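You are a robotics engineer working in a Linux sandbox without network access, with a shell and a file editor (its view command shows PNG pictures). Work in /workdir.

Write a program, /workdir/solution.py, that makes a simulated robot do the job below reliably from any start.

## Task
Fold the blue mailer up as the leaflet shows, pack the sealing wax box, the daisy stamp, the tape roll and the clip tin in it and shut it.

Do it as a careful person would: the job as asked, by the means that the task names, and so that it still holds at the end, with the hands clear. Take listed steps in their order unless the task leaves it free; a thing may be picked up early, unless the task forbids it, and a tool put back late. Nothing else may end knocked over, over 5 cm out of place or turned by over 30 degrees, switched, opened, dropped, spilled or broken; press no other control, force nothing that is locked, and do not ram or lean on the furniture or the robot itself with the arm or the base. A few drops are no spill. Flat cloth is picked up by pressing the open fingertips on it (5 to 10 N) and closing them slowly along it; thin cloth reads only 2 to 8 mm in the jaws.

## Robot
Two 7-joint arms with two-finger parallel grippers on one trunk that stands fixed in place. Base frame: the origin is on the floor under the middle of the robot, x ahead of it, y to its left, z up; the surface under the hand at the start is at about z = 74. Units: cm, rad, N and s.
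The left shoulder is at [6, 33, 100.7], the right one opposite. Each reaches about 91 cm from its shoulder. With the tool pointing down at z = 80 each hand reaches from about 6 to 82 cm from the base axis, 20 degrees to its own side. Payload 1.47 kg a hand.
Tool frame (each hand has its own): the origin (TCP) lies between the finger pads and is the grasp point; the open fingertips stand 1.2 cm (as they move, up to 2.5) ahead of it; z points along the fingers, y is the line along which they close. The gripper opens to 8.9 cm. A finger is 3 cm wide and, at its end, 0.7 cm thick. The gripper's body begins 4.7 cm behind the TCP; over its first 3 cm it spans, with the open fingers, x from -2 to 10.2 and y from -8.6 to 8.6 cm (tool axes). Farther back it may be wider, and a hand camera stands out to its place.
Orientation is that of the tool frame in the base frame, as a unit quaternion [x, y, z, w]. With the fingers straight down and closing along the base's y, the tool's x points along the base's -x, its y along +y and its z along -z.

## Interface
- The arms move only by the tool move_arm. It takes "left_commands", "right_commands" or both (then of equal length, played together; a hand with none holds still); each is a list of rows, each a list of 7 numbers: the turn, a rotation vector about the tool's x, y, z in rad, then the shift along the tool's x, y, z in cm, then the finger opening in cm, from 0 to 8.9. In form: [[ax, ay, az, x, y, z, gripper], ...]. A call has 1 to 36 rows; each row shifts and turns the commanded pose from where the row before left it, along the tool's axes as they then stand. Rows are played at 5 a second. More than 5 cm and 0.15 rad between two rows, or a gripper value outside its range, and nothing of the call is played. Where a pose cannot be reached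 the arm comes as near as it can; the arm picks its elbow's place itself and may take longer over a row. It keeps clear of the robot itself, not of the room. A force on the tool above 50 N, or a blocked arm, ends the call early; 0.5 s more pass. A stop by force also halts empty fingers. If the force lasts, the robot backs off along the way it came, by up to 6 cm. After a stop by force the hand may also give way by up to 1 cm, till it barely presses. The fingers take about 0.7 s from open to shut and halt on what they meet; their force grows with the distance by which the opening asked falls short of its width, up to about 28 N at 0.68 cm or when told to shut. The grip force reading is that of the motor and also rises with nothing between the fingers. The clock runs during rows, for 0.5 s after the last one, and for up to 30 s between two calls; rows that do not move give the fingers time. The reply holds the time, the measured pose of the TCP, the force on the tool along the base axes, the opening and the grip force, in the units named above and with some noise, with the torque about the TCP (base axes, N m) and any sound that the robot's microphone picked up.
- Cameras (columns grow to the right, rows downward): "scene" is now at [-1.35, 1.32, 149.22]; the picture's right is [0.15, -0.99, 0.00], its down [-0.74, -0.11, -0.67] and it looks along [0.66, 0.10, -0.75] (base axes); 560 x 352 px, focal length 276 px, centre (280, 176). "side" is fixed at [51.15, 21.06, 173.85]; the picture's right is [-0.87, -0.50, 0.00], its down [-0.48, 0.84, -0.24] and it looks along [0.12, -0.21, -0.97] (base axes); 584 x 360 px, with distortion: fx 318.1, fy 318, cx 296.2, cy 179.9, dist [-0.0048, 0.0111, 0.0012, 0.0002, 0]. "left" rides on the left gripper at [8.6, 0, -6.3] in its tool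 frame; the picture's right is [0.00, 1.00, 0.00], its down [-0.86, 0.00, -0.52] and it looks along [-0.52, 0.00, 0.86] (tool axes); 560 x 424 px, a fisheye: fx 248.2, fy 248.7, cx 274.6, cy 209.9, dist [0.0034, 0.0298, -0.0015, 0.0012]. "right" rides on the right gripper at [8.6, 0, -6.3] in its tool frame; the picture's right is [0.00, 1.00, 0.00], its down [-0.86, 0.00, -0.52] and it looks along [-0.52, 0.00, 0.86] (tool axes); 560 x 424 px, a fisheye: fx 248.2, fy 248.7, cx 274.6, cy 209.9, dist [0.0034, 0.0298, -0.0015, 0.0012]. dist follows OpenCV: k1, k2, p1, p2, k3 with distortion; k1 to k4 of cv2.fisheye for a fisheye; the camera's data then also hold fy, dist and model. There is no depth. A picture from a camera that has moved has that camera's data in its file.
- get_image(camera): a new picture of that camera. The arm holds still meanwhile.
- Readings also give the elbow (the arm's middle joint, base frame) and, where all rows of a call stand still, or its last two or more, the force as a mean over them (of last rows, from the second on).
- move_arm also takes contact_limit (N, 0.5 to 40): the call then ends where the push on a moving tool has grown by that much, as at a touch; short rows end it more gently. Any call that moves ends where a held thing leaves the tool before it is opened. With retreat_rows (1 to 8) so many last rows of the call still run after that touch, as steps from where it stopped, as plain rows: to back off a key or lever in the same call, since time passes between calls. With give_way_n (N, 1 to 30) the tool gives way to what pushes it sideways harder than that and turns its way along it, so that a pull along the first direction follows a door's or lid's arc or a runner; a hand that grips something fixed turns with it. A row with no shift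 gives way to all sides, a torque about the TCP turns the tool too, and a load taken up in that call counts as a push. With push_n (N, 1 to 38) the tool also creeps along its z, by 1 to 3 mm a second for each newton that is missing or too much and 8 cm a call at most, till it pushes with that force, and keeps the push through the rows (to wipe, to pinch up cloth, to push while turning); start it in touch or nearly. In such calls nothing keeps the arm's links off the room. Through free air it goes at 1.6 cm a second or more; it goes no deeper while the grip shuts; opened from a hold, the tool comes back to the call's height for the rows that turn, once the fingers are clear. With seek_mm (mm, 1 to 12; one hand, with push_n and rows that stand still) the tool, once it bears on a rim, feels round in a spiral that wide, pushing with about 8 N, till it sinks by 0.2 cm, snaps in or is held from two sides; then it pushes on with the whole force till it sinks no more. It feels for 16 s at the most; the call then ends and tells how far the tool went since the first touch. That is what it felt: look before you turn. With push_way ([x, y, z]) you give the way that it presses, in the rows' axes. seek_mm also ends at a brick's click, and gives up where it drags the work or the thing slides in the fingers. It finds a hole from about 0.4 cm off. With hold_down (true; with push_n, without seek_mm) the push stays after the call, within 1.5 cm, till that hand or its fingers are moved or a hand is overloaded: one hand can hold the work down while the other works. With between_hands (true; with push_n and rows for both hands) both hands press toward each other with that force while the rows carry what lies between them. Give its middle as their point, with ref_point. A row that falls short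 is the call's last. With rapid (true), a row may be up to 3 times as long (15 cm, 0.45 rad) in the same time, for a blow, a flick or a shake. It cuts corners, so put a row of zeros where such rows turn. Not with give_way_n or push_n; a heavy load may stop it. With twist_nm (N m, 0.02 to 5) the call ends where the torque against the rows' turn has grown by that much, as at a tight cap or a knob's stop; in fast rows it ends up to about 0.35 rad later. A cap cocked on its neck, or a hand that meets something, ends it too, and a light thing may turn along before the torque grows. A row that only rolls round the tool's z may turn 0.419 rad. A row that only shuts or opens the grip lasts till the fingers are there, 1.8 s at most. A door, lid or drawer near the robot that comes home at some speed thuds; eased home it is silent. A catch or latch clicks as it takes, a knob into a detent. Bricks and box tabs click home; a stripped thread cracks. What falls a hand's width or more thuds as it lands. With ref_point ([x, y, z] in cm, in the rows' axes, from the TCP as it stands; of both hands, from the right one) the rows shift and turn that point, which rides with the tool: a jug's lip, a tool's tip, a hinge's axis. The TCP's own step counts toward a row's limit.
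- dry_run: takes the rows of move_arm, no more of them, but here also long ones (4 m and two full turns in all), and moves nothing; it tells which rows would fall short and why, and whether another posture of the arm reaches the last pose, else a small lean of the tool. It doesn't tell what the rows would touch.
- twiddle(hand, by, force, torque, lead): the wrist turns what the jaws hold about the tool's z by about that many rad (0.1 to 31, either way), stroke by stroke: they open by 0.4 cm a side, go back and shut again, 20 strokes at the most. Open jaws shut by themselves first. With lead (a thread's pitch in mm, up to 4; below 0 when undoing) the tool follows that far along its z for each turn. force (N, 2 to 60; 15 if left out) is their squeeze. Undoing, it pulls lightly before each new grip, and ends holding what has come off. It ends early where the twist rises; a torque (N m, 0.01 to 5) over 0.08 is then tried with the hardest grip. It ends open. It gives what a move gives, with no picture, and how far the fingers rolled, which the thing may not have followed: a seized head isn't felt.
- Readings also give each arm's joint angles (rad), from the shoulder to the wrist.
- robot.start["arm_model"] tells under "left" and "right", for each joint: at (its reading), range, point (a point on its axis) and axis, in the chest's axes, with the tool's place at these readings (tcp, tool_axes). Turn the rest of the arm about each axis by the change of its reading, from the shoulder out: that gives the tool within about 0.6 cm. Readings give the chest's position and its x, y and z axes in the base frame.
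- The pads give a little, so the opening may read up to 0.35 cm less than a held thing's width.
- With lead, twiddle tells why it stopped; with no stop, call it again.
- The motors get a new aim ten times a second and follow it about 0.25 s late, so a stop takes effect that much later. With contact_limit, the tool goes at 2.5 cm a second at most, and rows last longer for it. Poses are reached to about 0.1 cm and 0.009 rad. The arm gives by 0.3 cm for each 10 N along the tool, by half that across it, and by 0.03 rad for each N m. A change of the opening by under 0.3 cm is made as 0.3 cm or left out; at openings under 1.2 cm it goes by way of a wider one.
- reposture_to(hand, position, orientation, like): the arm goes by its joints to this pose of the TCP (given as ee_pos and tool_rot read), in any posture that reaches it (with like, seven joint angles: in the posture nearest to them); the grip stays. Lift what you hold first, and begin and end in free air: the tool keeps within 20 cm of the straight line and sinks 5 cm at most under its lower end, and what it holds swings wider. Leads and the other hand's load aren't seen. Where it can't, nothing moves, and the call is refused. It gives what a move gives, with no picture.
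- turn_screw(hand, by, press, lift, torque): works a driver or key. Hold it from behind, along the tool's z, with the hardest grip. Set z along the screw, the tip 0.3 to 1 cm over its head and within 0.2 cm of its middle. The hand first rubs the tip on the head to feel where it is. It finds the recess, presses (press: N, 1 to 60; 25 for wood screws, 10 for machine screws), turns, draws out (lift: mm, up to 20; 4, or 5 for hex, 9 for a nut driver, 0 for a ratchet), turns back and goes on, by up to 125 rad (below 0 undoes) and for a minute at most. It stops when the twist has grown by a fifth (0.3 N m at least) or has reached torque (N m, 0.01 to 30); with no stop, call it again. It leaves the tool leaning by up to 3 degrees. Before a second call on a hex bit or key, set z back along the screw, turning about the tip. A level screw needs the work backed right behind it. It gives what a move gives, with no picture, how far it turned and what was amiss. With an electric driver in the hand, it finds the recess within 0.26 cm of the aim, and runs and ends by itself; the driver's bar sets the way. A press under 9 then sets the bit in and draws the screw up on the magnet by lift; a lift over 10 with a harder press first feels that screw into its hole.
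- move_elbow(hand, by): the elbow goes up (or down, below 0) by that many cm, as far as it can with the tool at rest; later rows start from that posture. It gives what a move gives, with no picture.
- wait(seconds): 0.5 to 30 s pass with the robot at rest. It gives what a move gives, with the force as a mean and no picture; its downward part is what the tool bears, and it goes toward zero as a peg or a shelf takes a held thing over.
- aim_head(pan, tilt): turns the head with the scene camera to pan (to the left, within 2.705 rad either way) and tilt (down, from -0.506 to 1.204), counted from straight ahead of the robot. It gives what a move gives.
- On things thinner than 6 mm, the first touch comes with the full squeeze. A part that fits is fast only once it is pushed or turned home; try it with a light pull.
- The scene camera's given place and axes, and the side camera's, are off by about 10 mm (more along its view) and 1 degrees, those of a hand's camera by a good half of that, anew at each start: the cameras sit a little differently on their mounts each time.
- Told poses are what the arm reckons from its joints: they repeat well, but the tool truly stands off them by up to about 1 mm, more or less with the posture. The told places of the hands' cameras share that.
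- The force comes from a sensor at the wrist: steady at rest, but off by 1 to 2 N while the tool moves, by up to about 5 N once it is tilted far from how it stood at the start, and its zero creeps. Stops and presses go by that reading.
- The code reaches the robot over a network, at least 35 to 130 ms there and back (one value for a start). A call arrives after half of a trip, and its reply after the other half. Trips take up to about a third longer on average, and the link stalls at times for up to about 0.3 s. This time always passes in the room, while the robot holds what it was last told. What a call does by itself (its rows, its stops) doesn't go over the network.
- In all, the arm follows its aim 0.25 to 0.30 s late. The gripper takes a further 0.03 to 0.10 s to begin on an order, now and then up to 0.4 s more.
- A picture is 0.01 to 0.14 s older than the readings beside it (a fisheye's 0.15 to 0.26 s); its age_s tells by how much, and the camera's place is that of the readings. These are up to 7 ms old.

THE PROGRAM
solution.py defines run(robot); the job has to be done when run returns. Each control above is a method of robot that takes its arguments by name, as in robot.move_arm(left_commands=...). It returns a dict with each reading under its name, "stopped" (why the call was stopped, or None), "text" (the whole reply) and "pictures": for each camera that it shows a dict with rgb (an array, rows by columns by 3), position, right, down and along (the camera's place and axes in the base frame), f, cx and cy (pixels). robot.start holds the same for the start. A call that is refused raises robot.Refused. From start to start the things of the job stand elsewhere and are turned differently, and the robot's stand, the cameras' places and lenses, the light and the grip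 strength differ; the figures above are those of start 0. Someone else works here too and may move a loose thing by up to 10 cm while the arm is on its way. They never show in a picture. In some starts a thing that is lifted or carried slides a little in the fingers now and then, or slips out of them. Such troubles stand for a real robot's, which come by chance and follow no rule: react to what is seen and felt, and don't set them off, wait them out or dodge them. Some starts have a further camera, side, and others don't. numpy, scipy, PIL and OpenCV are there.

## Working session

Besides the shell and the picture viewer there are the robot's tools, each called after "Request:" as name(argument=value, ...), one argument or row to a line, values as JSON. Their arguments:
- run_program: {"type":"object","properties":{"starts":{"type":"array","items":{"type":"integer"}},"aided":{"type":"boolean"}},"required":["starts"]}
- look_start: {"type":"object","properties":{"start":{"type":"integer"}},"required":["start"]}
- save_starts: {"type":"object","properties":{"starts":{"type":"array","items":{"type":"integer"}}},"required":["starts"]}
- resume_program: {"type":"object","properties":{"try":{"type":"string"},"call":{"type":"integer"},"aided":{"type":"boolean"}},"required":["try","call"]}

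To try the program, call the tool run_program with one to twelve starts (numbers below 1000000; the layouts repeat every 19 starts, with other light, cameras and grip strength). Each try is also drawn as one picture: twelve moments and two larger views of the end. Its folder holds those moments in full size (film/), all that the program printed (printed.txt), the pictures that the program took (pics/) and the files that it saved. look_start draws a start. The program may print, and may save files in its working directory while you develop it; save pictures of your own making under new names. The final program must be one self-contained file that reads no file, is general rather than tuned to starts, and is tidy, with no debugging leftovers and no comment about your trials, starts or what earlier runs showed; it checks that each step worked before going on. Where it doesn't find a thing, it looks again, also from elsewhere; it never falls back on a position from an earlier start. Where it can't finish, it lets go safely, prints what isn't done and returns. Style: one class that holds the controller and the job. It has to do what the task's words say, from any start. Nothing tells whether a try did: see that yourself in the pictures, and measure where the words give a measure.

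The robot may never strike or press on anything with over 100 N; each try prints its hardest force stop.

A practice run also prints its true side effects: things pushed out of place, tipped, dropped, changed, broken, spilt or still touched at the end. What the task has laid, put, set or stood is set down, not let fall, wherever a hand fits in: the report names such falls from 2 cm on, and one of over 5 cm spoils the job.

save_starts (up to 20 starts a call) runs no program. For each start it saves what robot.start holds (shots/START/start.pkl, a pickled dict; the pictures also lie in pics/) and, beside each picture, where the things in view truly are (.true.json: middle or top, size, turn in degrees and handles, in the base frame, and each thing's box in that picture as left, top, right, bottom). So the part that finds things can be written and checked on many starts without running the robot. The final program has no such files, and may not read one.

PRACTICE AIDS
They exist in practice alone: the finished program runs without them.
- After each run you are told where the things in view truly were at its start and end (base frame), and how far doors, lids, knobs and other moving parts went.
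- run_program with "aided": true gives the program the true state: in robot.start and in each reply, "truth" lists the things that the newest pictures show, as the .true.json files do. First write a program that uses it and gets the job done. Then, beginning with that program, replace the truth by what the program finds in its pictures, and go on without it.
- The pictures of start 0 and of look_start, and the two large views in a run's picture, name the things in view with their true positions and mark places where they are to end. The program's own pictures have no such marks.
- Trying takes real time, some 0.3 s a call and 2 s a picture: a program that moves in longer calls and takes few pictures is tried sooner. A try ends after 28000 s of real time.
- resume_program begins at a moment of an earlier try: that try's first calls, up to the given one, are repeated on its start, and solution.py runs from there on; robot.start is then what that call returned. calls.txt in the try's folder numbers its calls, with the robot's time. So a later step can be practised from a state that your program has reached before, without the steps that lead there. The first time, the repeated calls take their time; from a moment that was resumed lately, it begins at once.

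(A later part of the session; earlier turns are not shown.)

Request:
run_program(
  starts=[14,1,2,3,5,6],
  aided=true,
)

```text
start 14: the program ran to its end; ended at 717 s after 366 calls; force stops 0; side effects: none; picture: runs/054_start14/film.png
truly, at the start (base frame, cm): blue mailer middle [63.0, 30.3, 74.1], turned -101.0 degrees; sealing wax box middle [75.1, -4.2, 75.4], turned -14.0 degrees; blue mailer inside top [63.4, 30.2, 74.2], turned -101.0 degrees; daisy stamp middle [63.4, -10.3, 75.5], turned -107.0 degrees; tape roll middle [64.8, -2.4, 75.4], turned -100.0 degrees; clip tin middle [74.3, -12.2, 75.4], turned -85.0 degrees; blue mailer right front ear middle [52.7, 20.8, 74.1], turned to -0.0 degrees (shut 90.0, open 0.0); blue mailer front wall middle [54.8, 32.0, 74.1], turned to 0.0 degrees (shut 90.0, open 0.0); blue mailer right outer wall middle [60.7, 18.6, 74.1], turned to -0.0 degrees (shut 90.0, open 0.0); blue mailer right wall top middle [60.1, 15.6, 74.1], turned to 0.0 degrees (shut 90.0, open 0.0); blue mailer right inner wall middle [59.5, 12.6, 74.1], turned to 0.0 degrees (shut 90.0, open 0.0); blue mailer left front ear middle [57.1, 43.0, 74.1], turned to -0.0 degrees (shut 90.0, open 0.0); blue mailer right back ear middle [68.9, 17.6, 74.1], turned to 0.0 degrees (shut 90.0, open 0.0); blue mailer back wall middle [71.3, 28.6, 74.1], turned to -0.0 degrees (shut 90.0, open 0.0); blue mailer left outer wall middle [65.4, 42.0, 74.1], turned to -0.0 degrees (shut 90.0, open 0.0); blue mailer left wall top middle [66.0, 45.0, 74.1], turned to 0.0 degrees (shut 90.0, open 0.0)
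truly, at the end (base frame, cm): blue mailer middle [56.8, 20.1, 74.1], turned -92.0 degrees; sealing wax box middle [56.6, 15.5, 75.2], turned -1.0 degrees; blue mailer inside top [57.2, 20.1, 74.2], turned -92.0 degrees; daisy stamp middle [55.1, 19.6, 75.3], turned -180.0 degrees; tape roll middle [54.3, 24.4, 75.2], turned -107.0 degrees; clip tin middle [59.1, 22.3, 75.2], turned -86.0 degrees; blue mailer left wall top middle [57.0, 29.0, 79.8], turned to 88.5 degrees (shut 90.0, open 0.0); blue mailer right wall top middle [56.5, 11.2, 79.8], turned to 87.9 degrees (shut 90.0, open 0.0); blue mailer left front ear middle [53.8, 29.0, 76.8], turned to 89.5 degrees (shut 90.0, open 0.0); blue mailer left lid wing middle [56.9, 28.2, 77.5], turned to 94.3 degrees (shut 90.0, open 0.0); blue mailer right lid wing middle [56.5, 12.0, 77.5], turned to 94.6 degrees (shut 90.0, open 0.0); blue mailer left outer wall middle [57.0, 29.2, 77.0], turned to 89.5 degrees (shut 90.0, open 0.0); blue mailer right front ear middle [53.3, 11.3, 76.8], turned to 89.5 degrees (shut 90.0, open 0.0); blue mailer right outer wall middle [56.5, 11.0, 77.0], turned to 89.6 degrees (shut 90.0, open 0.0); blue mailer left inner wall middle [57.0, 28.7, 77.0], turned to 90.8 degrees (shut 90.0, open 0.0); blue mailer right inner wall middle [56.5, 11.5, 77.0], turned to 92.3 degrees (shut 90.0, open 0.0)
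truly, parts that move: blue mailer right front ear turns from 90 (shut) to 0 (open) degrees: -0 at the start, -65.1 to 160.7 on the way, 89.5 at the end; blue mailer front wall turns from 90 (shut) to 0 (open) degrees: 0 at the start, 0 to 159.6 on the way, 89.4 at the end; blue mailer right outer wall turns from 90 (shut) to 0 (open) degrees: -0 at the start, -0 to 90.5 on the way, 89.6 at the end; blue mailer right wall top turns from 90 (shut) to 0 (open) degrees: 0 at the start, 0 to 99.4 on the way, 87.9 at the end; blue mailer right inner wall turns from 90 (shut) to 0 (open) degrees: 0 at the start, 0 to 108 on the way, 92.3 at the end; blue mailer left front ear turns from 90 (shut) to 0 (open) degrees: -0 at the start, -65.1 to 160.7 on the way, 89.5 at the end; blue mailer right back ear turns from 90 (shut) to 0 (open) degrees: 0 at the start, -39.2 to 156.3 on the way, 89.5 at the end; blue mailer back wall turns from 90 (shut) to 0 (open) degrees: -0 at the start, -0 to 152.9 on the way, 91 at the end
The mailer is folded, packed and shut.

start 1: the program ran to its end; ended at 306 s after 156 calls; force stops 0; side effects: none; picture: runs/054_start1/film.png
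truly, at the start (base frame, cm): blue mailer middle [59.1, 21.2, 74.1], turned -69.0 degrees; sealing wax box middle [68.5, -18.8, 75.4], turned -77.0 degrees; blue mailer inside top [59.5, 21.4, 74.2], turned -69.0 degrees; daisy stamp middle [57.8, -11.2, 75.5], turned -170.0 degrees; tape roll middle [65.4, -8.8, 75.4], turned -163.0 degrees; clip tin middle [61.1, -21.7, 75.4], turned -148.0 degrees; blue mailer front wall middle [51.3, 18.2, 74.1], turned to 0.0 degrees (shut 90.0, open 0.0); blue mailer right front ear middle [55.4, 7.7, 74.1], turned to -0.0 degrees (shut 90.0, open 0.0); gift tray middle [63.4, -15.7, 74.6], turned -163.0 degrees; blue mailer left front ear middle [47.3, 28.8, 74.1], turned to -0.0 degrees (shut 90.0, open 0.0); blue mailer right outer wall middle [63.4, 10.1, 74.1], turned to -0.0 degrees (shut 90.0, open 0.0); blue mailer left outer wall middle [54.8, 32.4, 74.1], turned to -0.0 degrees (shut 90.0, open 0.0); blue mailer right wall top middle [64.5, 7.2, 74.1], turned to 0.0 degrees (shut 90.0, open 0.0); blue mailer left wall top middle [53.7, 35.3, 74.1], turned to 0.0 degrees (shut 90.0, open 0.0); blue mailer right inner wall middle [65.6, 4.4, 74.1], turned to 0.0 degrees (shut 90.0, open 0.0); blue mailer back wall middle [67.0, 24.3, 74.1], turned to -0.0 degrees (shut 90.0, open 0.0)
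truly, at the end (base frame, cm): blue mailer middle [50.8, 22.8, 74.1], turned -89.0 degrees; sealing wax box middle [69.2, -14.4, 75.4], turned -75.0 degrees; blue mailer inside top [51.2, 22.8, 74.2], turned -89.0 degrees; daisy stamp middle [58.3, -6.9, 75.5], turned -169.0 degrees; tape roll middle [65.7, -4.1, 75.4], turned -165.0 degrees; clip tin middle [61.7, -17.4, 75.4], turned -147.0 degrees; blue mailer left lid wing middle [59.5, 33.4, 84.8], turned to 0.1 degrees (shut 90.0, open 0.0); blue mailer tuck flap middle [63.1, 23.1, 91.9], turned to -0.0 degrees (shut 90.0, open 0.0); blue mailer lid middle [59.6, 23.0, 84.7], turned to -17.7 degrees (shut 90.0, open 0.0); blue mailer back wall middle [56.8, 23.0, 76.9], turned to 81.6 degrees (shut 90.0, open 0.0); blue mailer left back ear middle [57.7, 34.0, 76.6], turned to -28.7 degrees (shut 90.0, open 0.0); blue mailer front wall middle [44.9, 22.7, 76.9], turned to 84.1 degrees (shut 90.0, open 0.0); blue mailer left front ear middle [43.3, 33.6, 76.6], turned to -33.1 degrees (shut 90.0, open 0.0); blue mailer right lid wing middle [59.9, 12.6, 84.8], turned to 1.3 degrees (shut 90.0, open 0.0); blue mailer left outer wall middle [50.5, 34.8, 74.1], turned to 0.3 degrees (shut 90.0, open 0.0); blue mailer left wall top middle [50.4, 37.9, 74.1], turned to 0.1 degrees (shut 90.0, open 0.0)
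truly, parts that move: blue mailer front wall turns from 90 (shut) to 0 (open) degrees: 0 at the start, 0 to 158.7 on the way, 84.1 at the end; blue mailer right front ear turns from 90 (shut) to 0 (open) degrees: -0 at the start, -63.1 to 159.2 on the way, 90.6 at the end; blue mailer left front ear turns from 90 (shut) to 0 (open) degrees: -0 at the start, -63.1 to -0 on the way, -33.1 at the end; blue mailer right outer wall turns from 90 (shut) to 0 (open) degrees: -0 at the start, -0 to 0.5 on the way, -0 at the end; blue mailer left outer wall turns from 90 (shut) to 0 (open) degrees: -0 at the start, -0 to 0.5 on the way, 0.3 at the end; blue mailer right wall top turns from 90 (shut) to 0 (open) degrees: 0 at the start, 0 to 0.1 on the way, 0.1 at the end; blue mailer left wall top turns from 90 (shut) to 0 (open) degrees: 0 at the start, 0 to 0.2 on the way, 0.1 at the end; blue mailer right inner wall turns from 90 (shut) to 0 (open) degrees: 0 at the start, 0 to 0 on the way, -0 at the end
Stopped: the right wall could not be brought over the table's edge. Not done: the right ears, squaring the walls, the right side, the left ears, the left side, packing, the lid's wings, creasing the lid, the tuck flap, shutting the lid.

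start 2: the program ran to its end; ended at 694 s after 354 calls; force stops 0; side effects: none; picture: runs/054_start2/film.png
truly, at the start (base frame, cm): blue mailer middle [61.6, 19.2, 74.1], turned -74.0 degrees; sealing wax box middle [58.6, -16.4, 75.4], turned 164.0 degrees; blue mailer inside top [62.0, 19.3, 74.2], turned -74.0 degrees; daisy stamp middle [70.6, -10.8, 75.5], turned 71.0 degrees; tape roll middle [68.9, -18.7, 75.4], turned 78.0 degrees; clip tin middle [59.9, -8.5, 75.4], turned 93.0 degrees; blue mailer front wall middle [53.5, 16.9, 74.1], turned to 0.0 degrees (shut 90.0, open 0.0); blue mailer left front ear middle [50.5, 27.7, 74.1], turned to -0.0 degrees (shut 90.0, open 0.0); blue mailer left outer wall middle [58.3, 30.7, 74.1], turned to -0.0 degrees (shut 90.0, open 0.0); blue mailer left wall top middle [57.4, 33.6, 74.1], turned to 0.0 degrees (shut 90.0, open 0.0); blue mailer right front ear middle [56.8, 6.0, 74.1], turned to -0.0 degrees (shut 90.0, open 0.0); blue mailer left inner wall middle [56.5, 36.5, 74.1], turned to 0.0 degrees (shut 90.0, open 0.0); blue mailer right outer wall middle [64.9, 7.7, 74.1], turned to -0.0 degrees (shut 90.0, open 0.0); blue mailer back wall middle [69.7, 21.6, 74.1], turned to -0.0 degrees (shut 90.0, open 0.0); blue mailer left back ear middle [66.4, 32.4, 74.1], turned to 0.0 degrees (shut 90.0, open 0.0); blue mailer right wall top middle [65.8, 4.8, 74.1], turned to 0.0 degrees (shut 90.0, open 0.0)
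truly, at the end (base frame, cm): blue mailer middle [57.4, 15.0, 74.1], turned -90.0 degrees; sealing wax box middle [56.5, 10.3, 75.2], turned -179.0 degrees; blue mailer inside top [57.8, 15.0, 74.2], turned -90.0 degrees; daisy stamp middle [55.6, 14.5, 75.3], turned 0.0 degrees; tape roll middle [55.7, 19.2, 75.2], turned 75.0 degrees; clip tin middle [59.8, 17.3, 75.2], turned 138.0 degrees; blue mailer left wall top middle [57.3, 23.9, 79.8], turned to 88.2 degrees (shut 90.0, open 0.0); blue mailer right wall top middle [57.4, 6.1, 79.8], turned to 87.6 degrees (shut 90.0, open 0.0); blue mailer left front ear middle [54.1, 23.8, 76.8], turned to 89.5 degrees (shut 90.0, open 0.0); blue mailer left lid wing middle [57.2, 23.1, 77.5], turned to 94.1 degrees (shut 90.0, open 0.0); blue mailer right front ear middle [54.3, 6.1, 76.8], turned to 89.5 degrees (shut 90.0, open 0.0); blue mailer right lid wing middle [57.4, 6.9, 77.5], turned to 93.9 degrees (shut 90.0, open 0.0); blue mailer left outer wall middle [57.3, 24.1, 77.0], turned to 89.5 degrees (shut 90.0, open 0.0); blue mailer right outer wall middle [57.4, 5.9, 77.0], turned to 89.6 degrees (shut 90.0, open 0.0); blue mailer left inner wall middle [57.3, 23.6, 77.0], turned to 91.1 degrees (shut 90.0, open 0.0); blue mailer right inner wall middle [57.4, 6.4, 77.0], turned to 92.6 degrees (shut 90.0, open 0.0)
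truly, parts that move: blue mailer front wall turns from 90 (shut) to 0 (open) degrees: 0 at the start, 0 to 158.2 on the way, 89.5 at the end; blue mailer left front ear turns from 90 (shut) to 0 (open) degrees: -0 at the start, -61.6 to 158 on the way, 89.5 at the end; blue mailer left outer wall turns from 90 (shut) to 0 (open) degrees: -0 at the start, -0 to 90.4 on the way, 89.5 at the end; blue mailer left wall top turns from 90 (shut) to 0 (open) degrees: 0 at the start, 0 to 103.3 on the way, 88.2 at the end; blue mailer right front ear turns from 90 (shut) to 0 (open) degrees: -0 at the start, -61.6 to 161.4 on the way, 89.5 at the end; blue mailer left inner wall turns from 90 (shut) to 0 (open) degrees: 0 at the start, -0.1 to 101.2 on the way, 91.1 at the end; blue mailer right outer wall turns from 90 (shut) to 0 (open) degrees: -0 at the start, -0 to 90.5 on the way, 89.6 at the end; blue mailer back wall turns from 90 (shut) to 0 (open) degrees: -0 at the start, -0 to 157.5 on the way, 90.7 at the end
The mailer is folded, packed and shut.

start 3: the program ran to its end; ended at 710 s after 362 calls; force stops 0; side effects: none; picture: runs/054_start3/film.png
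truly, at the start (base frame, cm): blue mailer middle [63.6, 20.4, 74.1], turned -81.0 degrees; sealing wax box middle [72.8, -9.3, 75.4], turned -4.0 degrees; blue mailer inside top [64.0, 20.5, 74.2], turned -81.0 degrees; daisy stamp middle [62.4, -17.4, 75.5], turned -97.0 degrees; tape roll middle [62.3, -9.4, 75.4], turned -90.0 degrees; clip tin middle [73.4, -17.3, 75.4], turned -75.0 degrees; blue mailer front wall middle [55.2, 19.1, 74.1], turned to 0.0 degrees (shut 90.0, open 0.0); blue mailer left front ear middle [53.6, 30.3, 74.1], turned to -0.0 degrees (shut 90.0, open 0.0); blue mailer right front ear middle [57.1, 8.0, 74.1], turned to -0.0 degrees (shut 90.0, open 0.0); blue mailer left outer wall middle [61.7, 32.2, 74.1], turned to -0.0 degrees (shut 90.0, open 0.0); blue mailer left wall top middle [61.3, 35.3, 74.1], turned to 0.0 degrees (shut 90.0, open 0.0); blue mailer left inner wall middle [60.8, 38.3, 74.1], turned to 0.0 degrees (shut 90.0, open 0.0); blue mailer right outer wall middle [65.4, 8.6, 74.1], turned to -0.0 degrees (shut 90.0, open 0.0); gift tray middle [68.4, -13.4, 74.6], turned -90.0 degrees; blue mailer right wall top middle [65.9, 5.5, 74.1], turned to 0.0 degrees (shut 90.0, open 0.0); blue mailer back wall middle [71.9, 21.7, 74.1], turned to -0.0 degrees (shut 90.0, open 0.0)
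truly, at the end (base frame, cm): blue mailer middle [57.0, 15.0, 74.1], turned -90.0 degrees; sealing wax box middle [56.9, 10.2, 75.2], turned 4.0 degrees; blue mailer inside top [57.4, 15.0, 74.2], turned -90.0 degrees; daisy stamp middle [55.5, 14.4, 75.3], turned 2.0 degrees; tape roll middle [54.4, 19.3, 75.2], turned -90.0 degrees; clip tin middle [59.7, 17.3, 75.2], turned -75.0 degrees; blue mailer left wall top middle [57.1, 23.9, 79.8], turned to 88.3 degrees (shut 90.0, open 0.0); blue mailer right wall top middle [57.0, 6.2, 79.8], turned to 88.2 degrees (shut 90.0, open 0.0); blue mailer left front ear middle [53.9, 23.9, 76.8], turned to 89.5 degrees (shut 90.0, open 0.0); blue mailer left lid wing middle [57.0, 23.1, 77.5], turned to 93.8 degrees (shut 90.0, open 0.0); blue mailer right front ear middle [53.8, 6.2, 76.8], turned to 89.5 degrees (shut 90.0, open 0.0); blue mailer right lid wing middle [56.9, 7.0, 77.5], turned to 96.2 degrees (shut 90.0, open 0.0); blue mailer left outer wall middle [57.1, 24.1, 77.0], turned to 89.5 degrees (shut 90.0, open 0.0); blue mailer right outer wall middle [57.0, 5.9, 77.0], turned to 89.6 degrees (shut 90.0, open 0.0); blue mailer left inner wall middle [57.1, 23.6, 77.0], turned to 91.0 degrees (shut 90.0, open 0.0); blue mailer right inner wall middle [57.0, 6.4, 77.0], turned to 92.0 degrees (shut 90.0, open 0.0)
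truly, parts that move: blue mailer front wall turns from 90 (shut) to 0 (open) degrees: 0 at the start, 0 to 158.2 on the way, 89.5 at the end; blue mailer left front ear turns from 90 (shut) to 0 (open) degrees: -0 at the start, -61.3 to 158.4 on the way, 89.5 at the end; blue mailer right front ear turns from 90 (shut) to 0 (open) degrees: -0 at the start, -61.3 to 162.5 on the way, 89.5 at the end; blue mailer left outer wall turns from 90 (shut) to 0 (open) degrees: -0 at the start, -0 to 89.9 on the way, 89.5 at the end; blue mailer left wall top turns from 90 (shut) to 0 (open) degrees: 0 at the start, 0 to 100.6 on the way, 88.3 at the end; blue mailer left inner wall turns from 90 (shut) to 0 (open) degrees: 0 at the start, 0 to 98.3 on the way, 91 at the end; blue mailer right outer wall turns from 90 (shut) to 0 (open) degrees: -0 at the start, -0 to 90.5 on the way, 89.6 at the end; blue mailer right wall top turns from 90 (shut) to 0 (open) degrees: 0 at the start, 0 to 102.7 on the way, 88.2 at the end
The mailer is folded, packed and shut.

start 5: the program ran to its end; ended at 325 s after 159 calls; force stops 0; side effects: none; picture: runs/054_start5/film.png
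truly, at the start (base frame, cm): blue mailer middle [62.6, 28.7, 74.1], turned -87.0 degrees; sealing wax box middle [65.2, -7.4, 75.4], turned 79.0 degrees; blue mailer inside top [63.0, 28.7, 74.2], turned -87.0 degrees; daisy stamp middle [71.8, -18.8, 75.5], turned -14.0 degrees; tape roll middle [63.9, -17.8, 75.4], turned -7.0 degrees; clip tin middle [73.2, -7.9, 75.4], turned 8.0 degrees; blue mailer right front ear middle [54.9, 17.0, 74.1], turned to -0.0 degrees (shut 90.0, open 0.0); blue mailer front wall middle [54.2, 28.3, 74.1], turned to -0.0 degrees (shut 90.0, open 0.0); blue mailer right outer wall middle [63.2, 16.8, 74.1], turned to -0.0 degrees (shut 90.0, open 0.0); blue mailer right wall top middle [63.4, 13.7, 74.1], turned to 0.0 degrees (shut 90.0, open 0.0); blue mailer right inner wall middle [63.5, 10.7, 74.1], turned to 0.0 degrees (shut 90.0, open 0.0); blue mailer left front ear middle [53.8, 39.6, 74.1], turned to -0.0 degrees (shut 90.0, open 0.0); blue mailer right back ear middle [71.5, 17.8, 74.1], turned to 0.0 degrees (shut 90.0, open 0.0); blue mailer back wall middle [71.1, 29.1, 74.1], turned to -0.0 degrees (shut 90.0, open 0.0); blue mailer left outer wall middle [62.0, 40.6, 74.1], turned to -0.0 degrees (shut 90.0, open 0.0); gift tray middle [68.6, -12.4, 74.6], turned -7.0 degrees
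truly, at the end (base frame, cm): blue mailer middle [56.9, 13.5, 74.1], turned -90.0 degrees; sealing wax box middle [65.2, -7.3, 75.4], turned 79.0 degrees; blue mailer inside top [57.3, 13.5, 74.2], turned -90.0 degrees; daisy stamp middle [71.9, -18.7, 75.5], turned -14.0 degrees; tape roll middle [63.9, -17.7, 75.4], turned -7.0 degrees; clip tin middle [73.5, -6.9, 75.4], turned 10.0 degrees; blue mailer tuck flap middle [65.3, 13.5, 93.1], turned to 1.3 degrees (shut 90.0, open 0.0); blue mailer right lid wing middle [63.7, 3.1, 85.4], turned to 1.3 degrees (shut 90.0, open 0.0); blue mailer right wall top middle [56.8, 4.6, 79.8], turned to 87.1 degrees (shut 90.0, open 0.0); blue mailer lid middle [63.8, 13.5, 85.2], turned to -8.5 degrees (shut 90.0, open 0.0); blue mailer right front ear middle [53.6, 4.7, 76.9], turned to 89.5 degrees (shut 90.0, open 0.0); blue mailer right inner wall middle [56.9, 4.9, 77.0], turned to 93.4 degrees (shut 90.0, open 0.0); blue mailer right outer wall middle [56.8, 4.4, 77.0], turned to 89.5 degrees (shut 90.0, open 0.0); blue mailer front wall middle [51.1, 13.5, 76.9], turned to 87.0 degrees (shut 90.0, open 0.0); blue mailer right back ear middle [60.1, 4.6, 76.9], turned to 89.5 degrees (shut 90.0, open 0.0); blue mailer back wall middle [62.6, 13.5, 77.0], turned to 87.5 degrees (shut 90.0, open 0.0)
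truly, parts that move: blue mailer right front ear turns from 90 (shut) to 0 (open) degrees: -0 at the start, -58.3 to 160.8 on the way, 89.5 at the end; blue mailer front wall turns from 90 (shut) to 0 (open) degrees: -0 at the start, -0 to 157.3 on the way, 87 at the end; blue mailer right outer wall turns from 90 (shut) to 0 (open) degrees: -0 at the start, -0 to 90.5 on the way, 89.5 at the end; blue mailer right wall top turns from 90 (shut) to 0 (open) degrees: 0 at the start, 0 to 102.8 on the way, 87.1 at the end; blue mailer right inner wall turns from 90 (shut) to 0 (open) degrees: 0 at the start, 0 to 105 on the way, 93.4 at the end; blue mailer left front ear turns from 90 (shut) to 0 (open) degrees: -0 at the start, -58.3 to -0 on the way, -29.5 at the end; blue mailer right back ear turns from 90 (shut) to 0 (open) degrees: 0 at the start, -53.8 to 158.2 on the way, 89.5 at the end; blue mailer back wall turns from 90 (shut) to 0 (open) degrees: -0 at the start, -0 to 156.8 on the way, 87.5 at the end
Stopped: the left arm found no way to its next place. Not done: the left ears, the left side, packing, the lid's wings, creasing the lid, the tuck flap, shutting the lid.

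start 6: the program ran to its end; ended at 194 s after 88 calls; force stops 1, the hardest at 50 N; side effects: none; picture: runs/054_start6/film.png
truly, at the start (base frame, cm): blue mailer middle [58.5, 24.5, 74.1], turned -72.0 degrees; sealing wax box middle [59.5, -13.0, 75.4], turned 86.0 degrees; blue mailer inside top [58.9, 24.6, 74.2], turned -72.0 degrees; daisy stamp middle [67.5, -23.5, 75.5], turned -7.0 degrees; tape roll middle [59.5, -23.5, 75.4], turned 0.0 degrees; clip tin middle [67.5, -12.5, 75.4], turned 15.0 degrees; gift tray middle [63.5, -17.5, 74.6], turned 0.0 degrees; blue mailer front wall middle [50.5, 21.9, 74.1], turned to 0.0 degrees (shut 90.0, open 0.0); blue mailer right front ear middle [54.0, 11.2, 74.1], turned to -0.0 degrees (shut 90.0, open 0.0); blue mailer left front ear middle [47.1, 32.7, 74.1], turned to -0.0 degrees (shut 90.0, open 0.0); blue mailer right outer wall middle [62.1, 13.1, 74.1], turned to -0.0 degrees (shut 90.0, open 0.0); blue mailer right inner wall middle [64.0, 7.3, 74.1], turned to 0.0 degrees (shut 90.0, open 0.0); blue mailer right wall top middle [63.1, 10.2, 74.1], turned to 0.0 degrees (shut 90.0, open 0.0); blue mailer left outer wall middle [54.8, 35.9, 74.1], turned to -0.0 degrees (shut 90.0, open 0.0); blue mailer left wall top middle [53.9, 38.8, 74.1], turned to 0.0 degrees (shut 90.0, open 0.0); blue mailer back wall middle [66.5, 27.1, 74.1], turned to -0.0 degrees (shut 90.0, open 0.0)
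truly, at the end (base frame, cm): blue mailer middle [55.6, 18.4, 74.1], turned -92.0 degrees; sealing wax box middle [61.2, -9.9, 75.4], turned 97.0 degrees; blue mailer inside top [56.0, 18.4, 74.2], turned -92.0 degrees; daisy stamp middle [70.9, -18.8, 75.5], turned 4.0 degrees; tape roll middle [63.2, -20.2, 75.4], turned 10.0 degrees; clip tin middle [69.0, -7.0, 75.4], turned 27.0 degrees; blue mailer left lid wing middle [64.9, 28.4, 84.8], turned to 0.1 degrees (shut 90.0, open 0.0); blue mailer tuck flap middle [68.1, 17.9, 91.8], turned to -0.0 degrees (shut 90.0, open 0.0); blue mailer lid middle [64.4, 18.0, 84.6], turned to -19.7 degrees (shut 90.0, open 0.0); blue mailer left front ear middle [49.9, 30.0, 76.7], turned to -1.3 degrees (shut 90.0, open 0.0); blue mailer front wall middle [49.4, 18.7, 76.9], turned to 78.5 degrees (shut 90.0, open 0.0); blue mailer back wall middle [61.5, 18.2, 76.9], turned to 82.5 degrees (shut 90.0, open 0.0); blue mailer right front ear middle [48.9, 7.4, 76.7], turned to -1.3 degrees (shut 90.0, open 0.0); blue mailer left back ear middle [63.3, 29.0, 76.6], turned to -33.0 degrees (shut 90.0, open 0.0); blue mailer left outer wall middle [56.1, 30.4, 74.1], turned to -0.0 degrees (shut 90.0, open 0.0); blue mailer right lid wing middle [64.0, 7.7, 84.8], turned to 1.3 degrees (shut 90.0, open 0.0)
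truly, parts that move: blue mailer front wall turns from 90 (shut) to 0 (open) degrees: 0 at the start, 0 to 137.8 on the way, 78.5 at the end; blue mailer right front ear turns from 90 (shut) to 0 (open) degrees: -0 at the start, -1.8 to -0 on the way, -1.3 at the end; blue mailer left front ear turns from 90 (shut) to 0 (open) degrees: -0 at the start, -1.8 to -0 on the way, -1.3 at the end; blue mailer right outer wall turns from 90 (shut) to 0 (open) degrees: -0 at the start, -0 to 0.5 on the way, 0 at the end; blue mailer right inner wall turns from 90 (shut) to 0 (open) degrees: 0 at the start, 0 to 0 on the way, 0 at the end; blue mailer right wall top turns from 90 (shut) to 0 (open) degrees: 0 at the start, 0 to 0.1 on the way, 0 at the end; blue mailer left outer wall turns from 90 (shut) to 0 (open) degrees: -0 at the start, -0 to 0.5 on the way, -0 at the end; blue mailer left wall top turns from 90 (shut) to 0 (open) degrees: 0 at the start, 0 to 0.2 on the way, 0.2 at the end
Stopped: an arm was stopped. Not done: the front wall, the right ears, squaring the walls, the right side, the left ears, the left side, packing, the lid's wings, creasing the lid, the tuck flap, shutting the lid.
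```

```bash
cd /workdir; cat runs/054_start6/log.txt | grep -v " ready " | cut -c1-230
```

```text
== prepare after call 0
#1 prepare: L[-17.2 -2.4 30.6] F[0.2 0.1 0.1] R[-5.7 -42.4 21.1] F[0.1 0.3 -0.3] | [-1.5 4.5 0.1] y18 t0 
#10 feel_table: L[0.1 -0.0 6.9] F[0.2 0.3 0.2] | [-0.1 0.1 0.1] y1 t0 
#11 feel_table: L[0.1 0.1 0.2] F[0.1 -0.0 0.7] | [-0.1 0.1 0.1] y1 t0 
   !! stopped in row 22 (left hand): the force on the tool changed by as much as was asked; the commanded pose now lies on the row's line, as far along as the tool got []
#12 feel_table: L[-0.1 -0.0 6.9] F[0.3 0.4 0.0] | [-0.1 0.1 0.0] y1 t0 
#15 feel_table: R[-27.5 -20.9 -1.6] F[0.0 -0.6 0.5] | [-0.1 0.1 0.0] y1 t0 
#16 feel_table: R[-19.7 -23.2 -1.6] F[-1.0 0.1 0.2] | [-0.1 0.1 0.0] y1 t0 
   !! stopped in row 18 (right hand): the force on the tool changed by as much as was asked; the commanded pose now lies on the row's line, as far along as the tool got []
#17 feel_table: R[-21.7 -22.6 16.5] F[-0.7 -0.4 -0.3] | [-0.1 0.1 0.0] y1 t0 
#36 spot daisy (22, 26) err [-0.1 0.1 0.1] -0 from middle [1.4 -11.0 0.0] [0.88 0.07 0.14 0.04] ([67.5, -23.5, 75.5], -7.0, 0)
#36 spot seali (22, 26) err [0.1 0.2 0.1] 2 from middle [-6.4 -0.4 0.0] [0.93 0.93 0.93 0.93] ([59.5, -13.0, 75.4], 86.0, 0)
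#36 spot tape  (22, 26) err [0.1 0.1 0.1] -3 from middle [-6.4 -11.0 0.0] [0.93 0.93] ([59.5, -23.5, 75.4], 0.0, 0)
#36 spot clip  (22, 26) err [-0.0 0.1 0.1] -15 from middle [1.5 -0.0 0.0] [0.97 0.97] ([67.5, -12.5, 75.4], 15.0, 0)
#41 locate [58.4 24.6 17.9] err [-0.1 0.1 -0.1] [0.99]  t=76
table 74.06413601349978 edge 47.77 lane 19.489833649195536
== make_back after call 41
#44 slide: L[0.5 18.9 1.2] F[-0.3 -0.3 0.2] R[14.6 -2.5 1.7] F[-0.5 -0.3 0.0] | [7.3 8.1 0.0] y32 t0 
#45 slide: L[0.5 18.9 0.4] F[-3.4 -1.7 8.3] R[14.6 -2.5 0.9] F[-2.1 -2.6 5.6] | [7.4 8.1 0.0] y32 t0 
#46 slide: L[0.4 12.8 12.3] F[-0.1 -0.1 0.1] R[-0.0 -12.8 12.8] F[-0.5 -0.2 -0.5] | [1.6 0.6 0.0] y8 t0 
#52 locate [51.1 18.6 -6.2] err [-0.0 0.0 -0.2] [0.99]  t=100
#55 crease_back: L[7.7 3.1 1.3] F[-0.3 0.5 1.2] R[-15.2 -6.1 -2.7] F[-0.6 0.0 0.0] | [0.0 -0.0 0.0] y0 t0 
#56 crease_back: L[8.0 3.0 0.7] F[-3.1 1.2 13.2] R[-11.1 -6.1 -2.7] F[-0.4 -0.1 -0.3] | [0.3 -0.3 0.0] y1 t0 
#57 crease_back: R[-17.3 -11.8 10.3] F[-0.7 -0.2 -0.7] | [1.9 -0.3 3.6] y1 t40 back 40
#58 crease_back: R[-17.2 -13.6 13.1] F[0.1 -0.3 -0.2] | [1.9 -0.3 3.6] y1 t40 
#59 crease_back: L[2.7 3.1 18.5] F[-0.6 0.2 0.3] | [1.9 -0.3 3.6] y1 t40 
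#64 fold_back: L[1.8 -4.9 6.1] F[0.3 -0.2 0.1] R[18.5 -19.1 9.7] F[0.1 -0.8 0.1] | [1.9 -0.3 3.6] y1 t40 
#65 fold_back: L[-1.1 -5.0 0.8] F[0.6 2.8 17.0] | [0.5 -0.4 0.0] y1 t0 back 37
#66 fold_back: R[18.5 -10.6 3.7] F[-0.7 -0.2 -0.1] | [0.5 -0.4 0.0] y1 t0  <seali [61.0 -9.5 75.4] t0> <daisy [70.5 -18.6 75.5] t0> <tape  [62.7 -19.8 75.4] t0> <clip  [68.8 -6.8 75.4] t0>
#67 fold_back: R[2.7 -4.8 2.6] F[4.9 -2.0 15.2] | [0.5 -0.4 0.0] y1 t0 Rback ear -32, back 153, lid -29
#68 wait:  | [0.4 -0.4 0.0] y1 t0 Rback ear -55, back 159, lid -38
#69 fold_back: R[12.3 -19.9 5.7] F[-0.8 0.0 -0.4] | [0.4 -0.4 0.0] y1 t0 back 89, Rback ear -29, lid -17
#70 fold_back: L[-1.1 -4.9 12.3] F[1.2 -0.2 -0.4] R[5.0 -26.9 19.7] F[-1.0 -0.2 -0.4] | [0.4 -0.4 0.0] y1 t0 
#76 locate [51.3 18.3 -4.7] err [-0.1 0.1 0.3] [0.94] back:89/89 t=160
== make_front after call 76
#78 make_front: L[3.3 3.2 1.3] F[-0.9 -0.5 0.0] | [0.1 -0.1 0.0] y-0 t0 back 84, Lback ear -34
#79 pin_floor: L[3.2 3.1 0.6] F[0.5 0.1 14.1] | [0.1 -0.1 0.0] y-0 t0 back 83, lid -21
#81 fold_front: R[-3.4 -4.5 2.1] F[-1.1 -0.2 1.9] | [0.7 -0.1 0.0] y2 t0 front 138, Rfront ear -2, Lfront ear -2
   !! stopped in row 27 (left hand): the force on the tool passed its limit at 50 N (the readings are from after the stop); the commanded pose is now the measured one []
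STOP ^^^^^^^^^^^^^^^^^^^^^^ |   File "solution.py", line 1138, in fold_until |     step(*arguments) |     ~~~~^^^^^^^^^^^^ |   File "solution.py", line 777, in fold_front |     self.move(RIGHT, under + over) |     ~~~~~~~~~^^^^^^^
#81 STOP: L[3.3 3.2 0.8] F[0.3 -0.2 1.6] R[-3.4 -4.5 2.1] F[-1.1 -0.2 1.9] | [0.7 -0.1 0.0] y2 t0 
#85 let_go: L[3.3 3.2 0.7] F[-0.2 0.1 2.6] g1.51 | [0.7 -0.1 0.0] y2 t0 
#86 let_go: L[2.0 5.5 18.9] F[-0.4 -0.1 -0.2] g1.48 | [0.7 -0.0 0.0] y2 t0 
#87 let_go: R[-3.5 -4.6 1.9] F[-0.4 0.3 -0.1] g1.48 | [4.2 0.5 0.0] y3 t0 front 82, lid -20 <seali [61.2 -9.9 75.4] t0> <daisy [70.9 -18.8 75.5] t0> <tape  [63.2 -20.2 75.4] t0>
#88 let_go: R[-6.2 -5.6 20.2] F[-0.4 -0.3 -0.4] g1.48 | [4.2 0.5 0.0] y3 t0 front 78
END {'left lid wing': 0.1, 'lid': -19.7, 'right lid wing': 1.3, 'tuck': -0.0} 193.9
```

```bash
cd /workdir && cat runs/054_start1/log.txt | grep -v " ready " | cut -c1-200 | grep -v "crease_back\|fold_back\|feel_table\|fold_ear\|wait:"; echo; sed -n '/== make_right_side/,$p' runs/054_start5/log.txt | grep -v "roll_over" | cut -c1-230 | uniq; grep "lane\|spot" runs/054_start5/log.txt | cut -c1-200
```

```text
== prepare after call 0
#1 prepare: L[-16.0 -5.9 22.0] F[0.0 0.0 0.0] R[-4.8 -49.4 21.5] F[-0.1 0.0 0.0] | [-0.9 1.2 0.1] y21 t0 
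   !! stopped in row 23 (left hand): the force on the tool changed by as much as was asked; the commanded pose now lies on the row's line, as far along as the tool got []
   !! stopped in row 20 (right hand): the force on the tool changed by as much as was asked; the commanded pose now lies on the row's line, as far along as the tool got []
#36 spot daisy (22, 26) err [-0.1 0.1 0.0] 0 from middle [-8.3 4.6 0.0] [0.97 0.08 0.14 0.25] ([57.8, -11.2, 75.5], -170.0, 0)
#36 spot tape  (22, 26) err [0.1 0.1 0.0] -16 from middle [-0.5 7.0 0.0] [0.95 0.95 0.95] ([65.4, -8.8, 75.4], -163.0, 0)
#36 spot seali (22, 26) err [0.0 0.1 0.0] 2 from middle [2.5 -3.0 0.0] [0.88 0.88 0.88 0.88] ([68.5, -18.8, 75.4], -77.0, 0)
#36 spot clip  (22, 26) err [0.0 0.1 0.0] -35 from middle [-4.9 -5.9 0.0] [0.98 0.98] ([61.1, -21.7, 75.4], -148.0, 0)
#41 locate [59.1 21.3 21.1] err [-0.0 0.1 0.1] [1.]  t=76
table 74.01413601349978 edge 47.77 lane 22.472858712024944
== make_back after call 41
#44 slide: L[2.1 11.1 1.0] F[-0.3 -0.2 0.1] R[17.9 -9.2 1.7] F[0.9 -0.9 0.1] | [9.9 0.9 0.1] y35 t0 
#45 slide: L[2.2 11.2 0.4] F[-3.1 -1.3 9.1] R[18.0 -9.1 1.0] F[-0.4 -1.8 6.1] | [9.9 1.1 0.1] y35 t0 
#46 slide: L[0.4 12.8 12.2] F[-0.1 -0.3 -0.2] R[-0.1 -12.8 12.8] F[0.7 -0.4 0.3] | [2.6 0.1 0.1] y10 t0 
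#52 locate [51.8 22.2 -3.6] err [-0.1 -0.0 0.4] [1.]  t=100
#55 slide: L[0.1 12.5 1.1] F[0.1 -0.2 0.3] R[2.2 -12.9 1.7] F[0.7 -1.1 0.2] | [1.0 -0.2 0.1] y5 t0 
#56 slide: L[0.1 12.5 0.4] F[-4.0 -1.5 9.8] R[2.3 -12.8 1.0] F[-1.1 -3.2 7.0] | [1.0 -0.2 0.1] y5 t0 
#57 slide: L[0.3 12.7 12.3] F[0.0 -0.2 0.3] R[-0.1 -12.8 12.9] F[0.8 -0.9 0.4] | [0.6 -0.0 0.1] y2 t0 
#63 locate [51.4 22.4 -6.5] err [-0.1 0.0 0.5] [1.]  t=120
#87 locate [51.3 22.6 -1.7] err [0.0 0.0 0.3] [0.97] back:89/88 t=186
== make_front after call 87
#89 make_front: L[3.3 3.1 1.5] F[0.0 -0.4 0.2] | [-0.0 -0.0 0.1] y-0 t0 back 84, Lback ear -30
#90 pin_floor: L[3.2 3.1 0.7] F[-1.4 -1.1 14.5] | [-0.0 -0.0 0.1] y-0 t0 back 82, lid -20
#92 fold_front: R[-2.7 -4.6 1.5] F[-6.7 -4.8 15.1] | [0.4 0.1 0.1] y2 t0 front 154, Rfront ear -37, Lback ear -28, Lfront ear -37, lid -18
#94 fold_front: R[-12.2 -9.7 11.1] F[0.1 0.1 1.5] | [0.4 0.1 0.1] y2 t0 front 92, Lfront ear -33, Rfront ear -33
#98 locate [51.7 22.7 -0.5] err [0.0 -0.0 -0.5] [0.96] back:86/82 lid:-23/-18 front:95/92 t=212
#99 make_front: L[2.4 3.0 1.2] F[-0.2 -0.2 -0.1] | [-0.3 -0.1 0.1] y1 t0 
#100 pin_floor: L[-0.0 3.1 0.6] F[0.3 -0.6 14.5] | [-0.3 -0.1 0.1] y1 t0 
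#103 locate [51.4 22.6 -0.4] err [-0.0 0.0 -0.4] [0.97] back:85/82 lid:-22/-18 t=216
== make_right_ears after call 103
#111 locate [51.4 22.6 -0.3] err [-0.0 0.0 -0.3] [0.97] Rback ear:91/90 t=235
#119 locate [51.5 22.7 0.1] err [-0.0 -0.0 0.1] [0.97] Rfront ear:88/91 t=252
#121 turn_to_edge: R[3.3 -12.9 1.5] F[-0.1 -0.1 1.0] | [-0.1 0.0 0.1] y-0 t0 
#122 turn_to_edge: R[2.1 -13.0 0.8] F[2.7 0.8 5.6] | [-0.1 0.0 0.1] y-0 t0 
#123 turn_to_edge: R[1.7 -13.1 14.7] F[-0.1 -0.3 0.9] | [-0.1 0.0 0.1] y-0 t0 
#127 locate [51.5 22.7 0.1] err [0.1 -0.0 0.1] [0.98]  t=262
#129 turn_to_edge: R[3.3 -12.9 1.3] F[-0.0 -0.3 0.5] | [-0.1 0.0 0.1] y-0 t0 
#130 turn_to_edge: R[2.3 -12.9 0.9] F[3.5 0.9 6.8] | [-0.1 0.0 0.1] y-0 t0 
#131 turn_to_edge: R[1.8 -13.0 14.6] F[-0.1 -0.1 0.5] | [-0.1 0.0 0.1] y-0 t0 
#135 locate [51.5 22.7 0.1] err [0.1 -0.0 0.1] [0.98]  t=273
#137 turn_to_edge: R[3.2 -12.9 1.5] F[0.4 -0.8 1.8] | [-0.1 0.0 0.1] y-0 t0 
#138 turn_to_edge: R[2.1 -12.9 0.8] F[3.0 0.3 6.9] | [-0.1 0.0 0.1] y-0 t0 
#139 turn_to_edge: R[1.7 -13.1 14.5] F[-0.2 0.1 0.9] | [-0.1 0.0 0.1] y-0 t0 
#143 locate [51.4 22.7 0.1] err [0.0 -0.0 0.1] [0.97]  t=284
#145 turn_to_edge: R[3.2 -13.0 1.4] F[-0.0 -0.1 1.4] | [-0.0 0.0 0.1] y-0 t0 
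#146 turn_to_edge: R[2.3 -13.0 0.8] F[3.2 0.8 6.5] | [-0.0 0.0 0.1] y-0 t0 
#147 turn_to_edge: R[1.8 -13.1 14.5] F[-0.1 -0.1 0.8] | [-0.0 0.0 0.1] y-0 t0 
#151 locate [51.5 22.7 0.1] err [0.1 -0.0 0.1] [0.97]  t=295
STOP 254, in run |     step() |     ~~~~^^ |   File "solution.py", line 1371, in go |     log(f'== {name} after call {self.n}'); step() |                                            ~~~~^^ |   File "so
#151 STOP: L[0.3 3.1 0.6] F[0.4 -0.1 14.8] R[0.5 -22.7 30.6] F[-0.2 0.3 0.3] | [-0.1 0.0 0.1] y-0 t0 
#155 let_go: L[0.4 3.1 0.7] F[0.9 -0.1 3.2] g1.48 | [-0.3 0.0 0.1] y1 t0 
#156 let_go: L[-0.1 5.4 18.2] F[-0.1 0.0 0.1] g1.48 | [-0.7 0.1 0.1] y1 t0 
END {'left lid wing': 0.1, 'lid': -17.7, 'right lid wing': 1.3, 'tuck': -0.0} 305.5

== make_right_side after call 121
#122 ready_for_side ready r [2.0 0.7 -1.1 2.2 0.2 0.3 1.0] off 0.0 cost [0.0 0.0 0.3 0.0 0.7 0.0 0.0 0.4 0.1] 
#123 raise_right_side: R[-8.1 -13.2 -3.0] F[-0.1 0.1 -0.2] | [-0.0 -0.1 -0.1] y-0 t0 
#124 raise_right_side: R[-5.5 -13.2 -2.9] F[-0.5 -0.0 -0.1] | [-0.0 -0.1 -0.1] y-0 t0 
#125 raise_right_side: R[-4.1 -10.4 3.3] F[-2.0 -0.9 1.0] | [0.5 -0.0 -0.1] y4 t0 back 87, Router 84
#126 raise_right_side: R[-1.7 -9.6 9.2] F[-0.2 -0.2 0.2] | [0.9 -0.0 -0.1] y8 t0 Rinner 4, Rwall top 5, Router 90
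   !! heard: click, click []
#135 grip_side: R[-0.2 -8.9 2.6] F[-2.6 0.7 1.6] g0.64 | [2.5 -0.0 -0.1] y-0 t0 front 87
#136 make_right_side: L[-4.2 2.9 18.8] F[-0.2 0.6 -0.1] | [2.6 -0.1 -0.1] y-0 t0 lid -8, tuck flap 1
#140 locate [58.5 23.5 -2.7] err [0.1 0.1 0.3] [0.91] Lback ear:7/-25 t=299
== make_left_ears after call 140
#141 carry: R[-2.8 -8.9 2.6] F[0.0 1.3 2.7] g0.64 | [-0.1 -0.0 -0.1] y0 t0 
#144 locate [57.0 13.7 -0.1] err [0.1 0.1 -0.1] [0.93] Lback ear:4/-25 t=303
REFUSED reposture_to it found no way there; nothing moved
STOP  |     ~~~~^^^^^^^^^^^^ |   File "solution.py", line 795, in fold_ear |     self.ready(hand, near + over + back) |     ~~~~~~~~~~^^^^^^^^^^^^^^^^^^^^^^^^^^ |   File "solution.py", line 302, in ready |     self.reposture(hand,
#144 STOP: L[-5.0 29.8 30.6] F[-0.2 -0.3 -0.2] R[-2.8 -9.0 2.6] F[0.1 1.0 2.8] g0.64 | [-0.1 -0.1 -0.1] y0 t0 
#148 let_go: L[-5.1 29.8 30.5] F[-0.2 -0.3 -0.2] g1.47 | [-0.1 -0.1 -0.1] y0 t0 
#149 let_go: L[-5.0 29.9 49.5] F[-0.3 -0.4 0.1] g1.47 | [-0.1 -0.2 -0.1] y0 t0 
#150 let_go: R[-2.7 -9.1 2.6] F[-0.1 0.1 -0.2] g2.16 | [-0.1 -0.2 -0.1] y0 t0 
#151 let_go: R[-5.7 -9.0 20.8] F[0.2 0.1 -0.4] g2.16 | [-0.1 -0.2 -0.1] y0 t0 
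END {'left lid wing': 0.0, 'right lid wing': 1.3, 'lid': -8.5, 'tuck': 1.3} 324.7
#36 spot tape  (22, 26) err [-0.0 0.1 0.2] 8 from middle [-2.1 -9.5 0.0] [0.96 0.96 0.96] ([63.9, -17.8, 75.4], -7.0, 0)
#36 spot seali (22, 26) err [-0.0 0.1 0.2] -1 from middle [-0.8 1.0 0.0] [0.94 0.94 0.94 0.94] ([65.2, -7.4, 75.4], 79.0, 0)
#36 spot clip  (22, 26) err [-0.1 0.1 0.2] -11 from middle [7.1 0.4 0.0] [0.97] ([73.2, -7.9, 75.4], 8.0, 0)
#36 spot daisy (22, 26) err [-0.2 0.2 0.2] 0 from middle [5.6 -10.4 0.0] [0.92 0.27 0.14 0.13] ([71.8, -18.8, 75.5], -14.0, 0)
table 74.15413601349978 edge 52.78 lane 24.64830579931069
```

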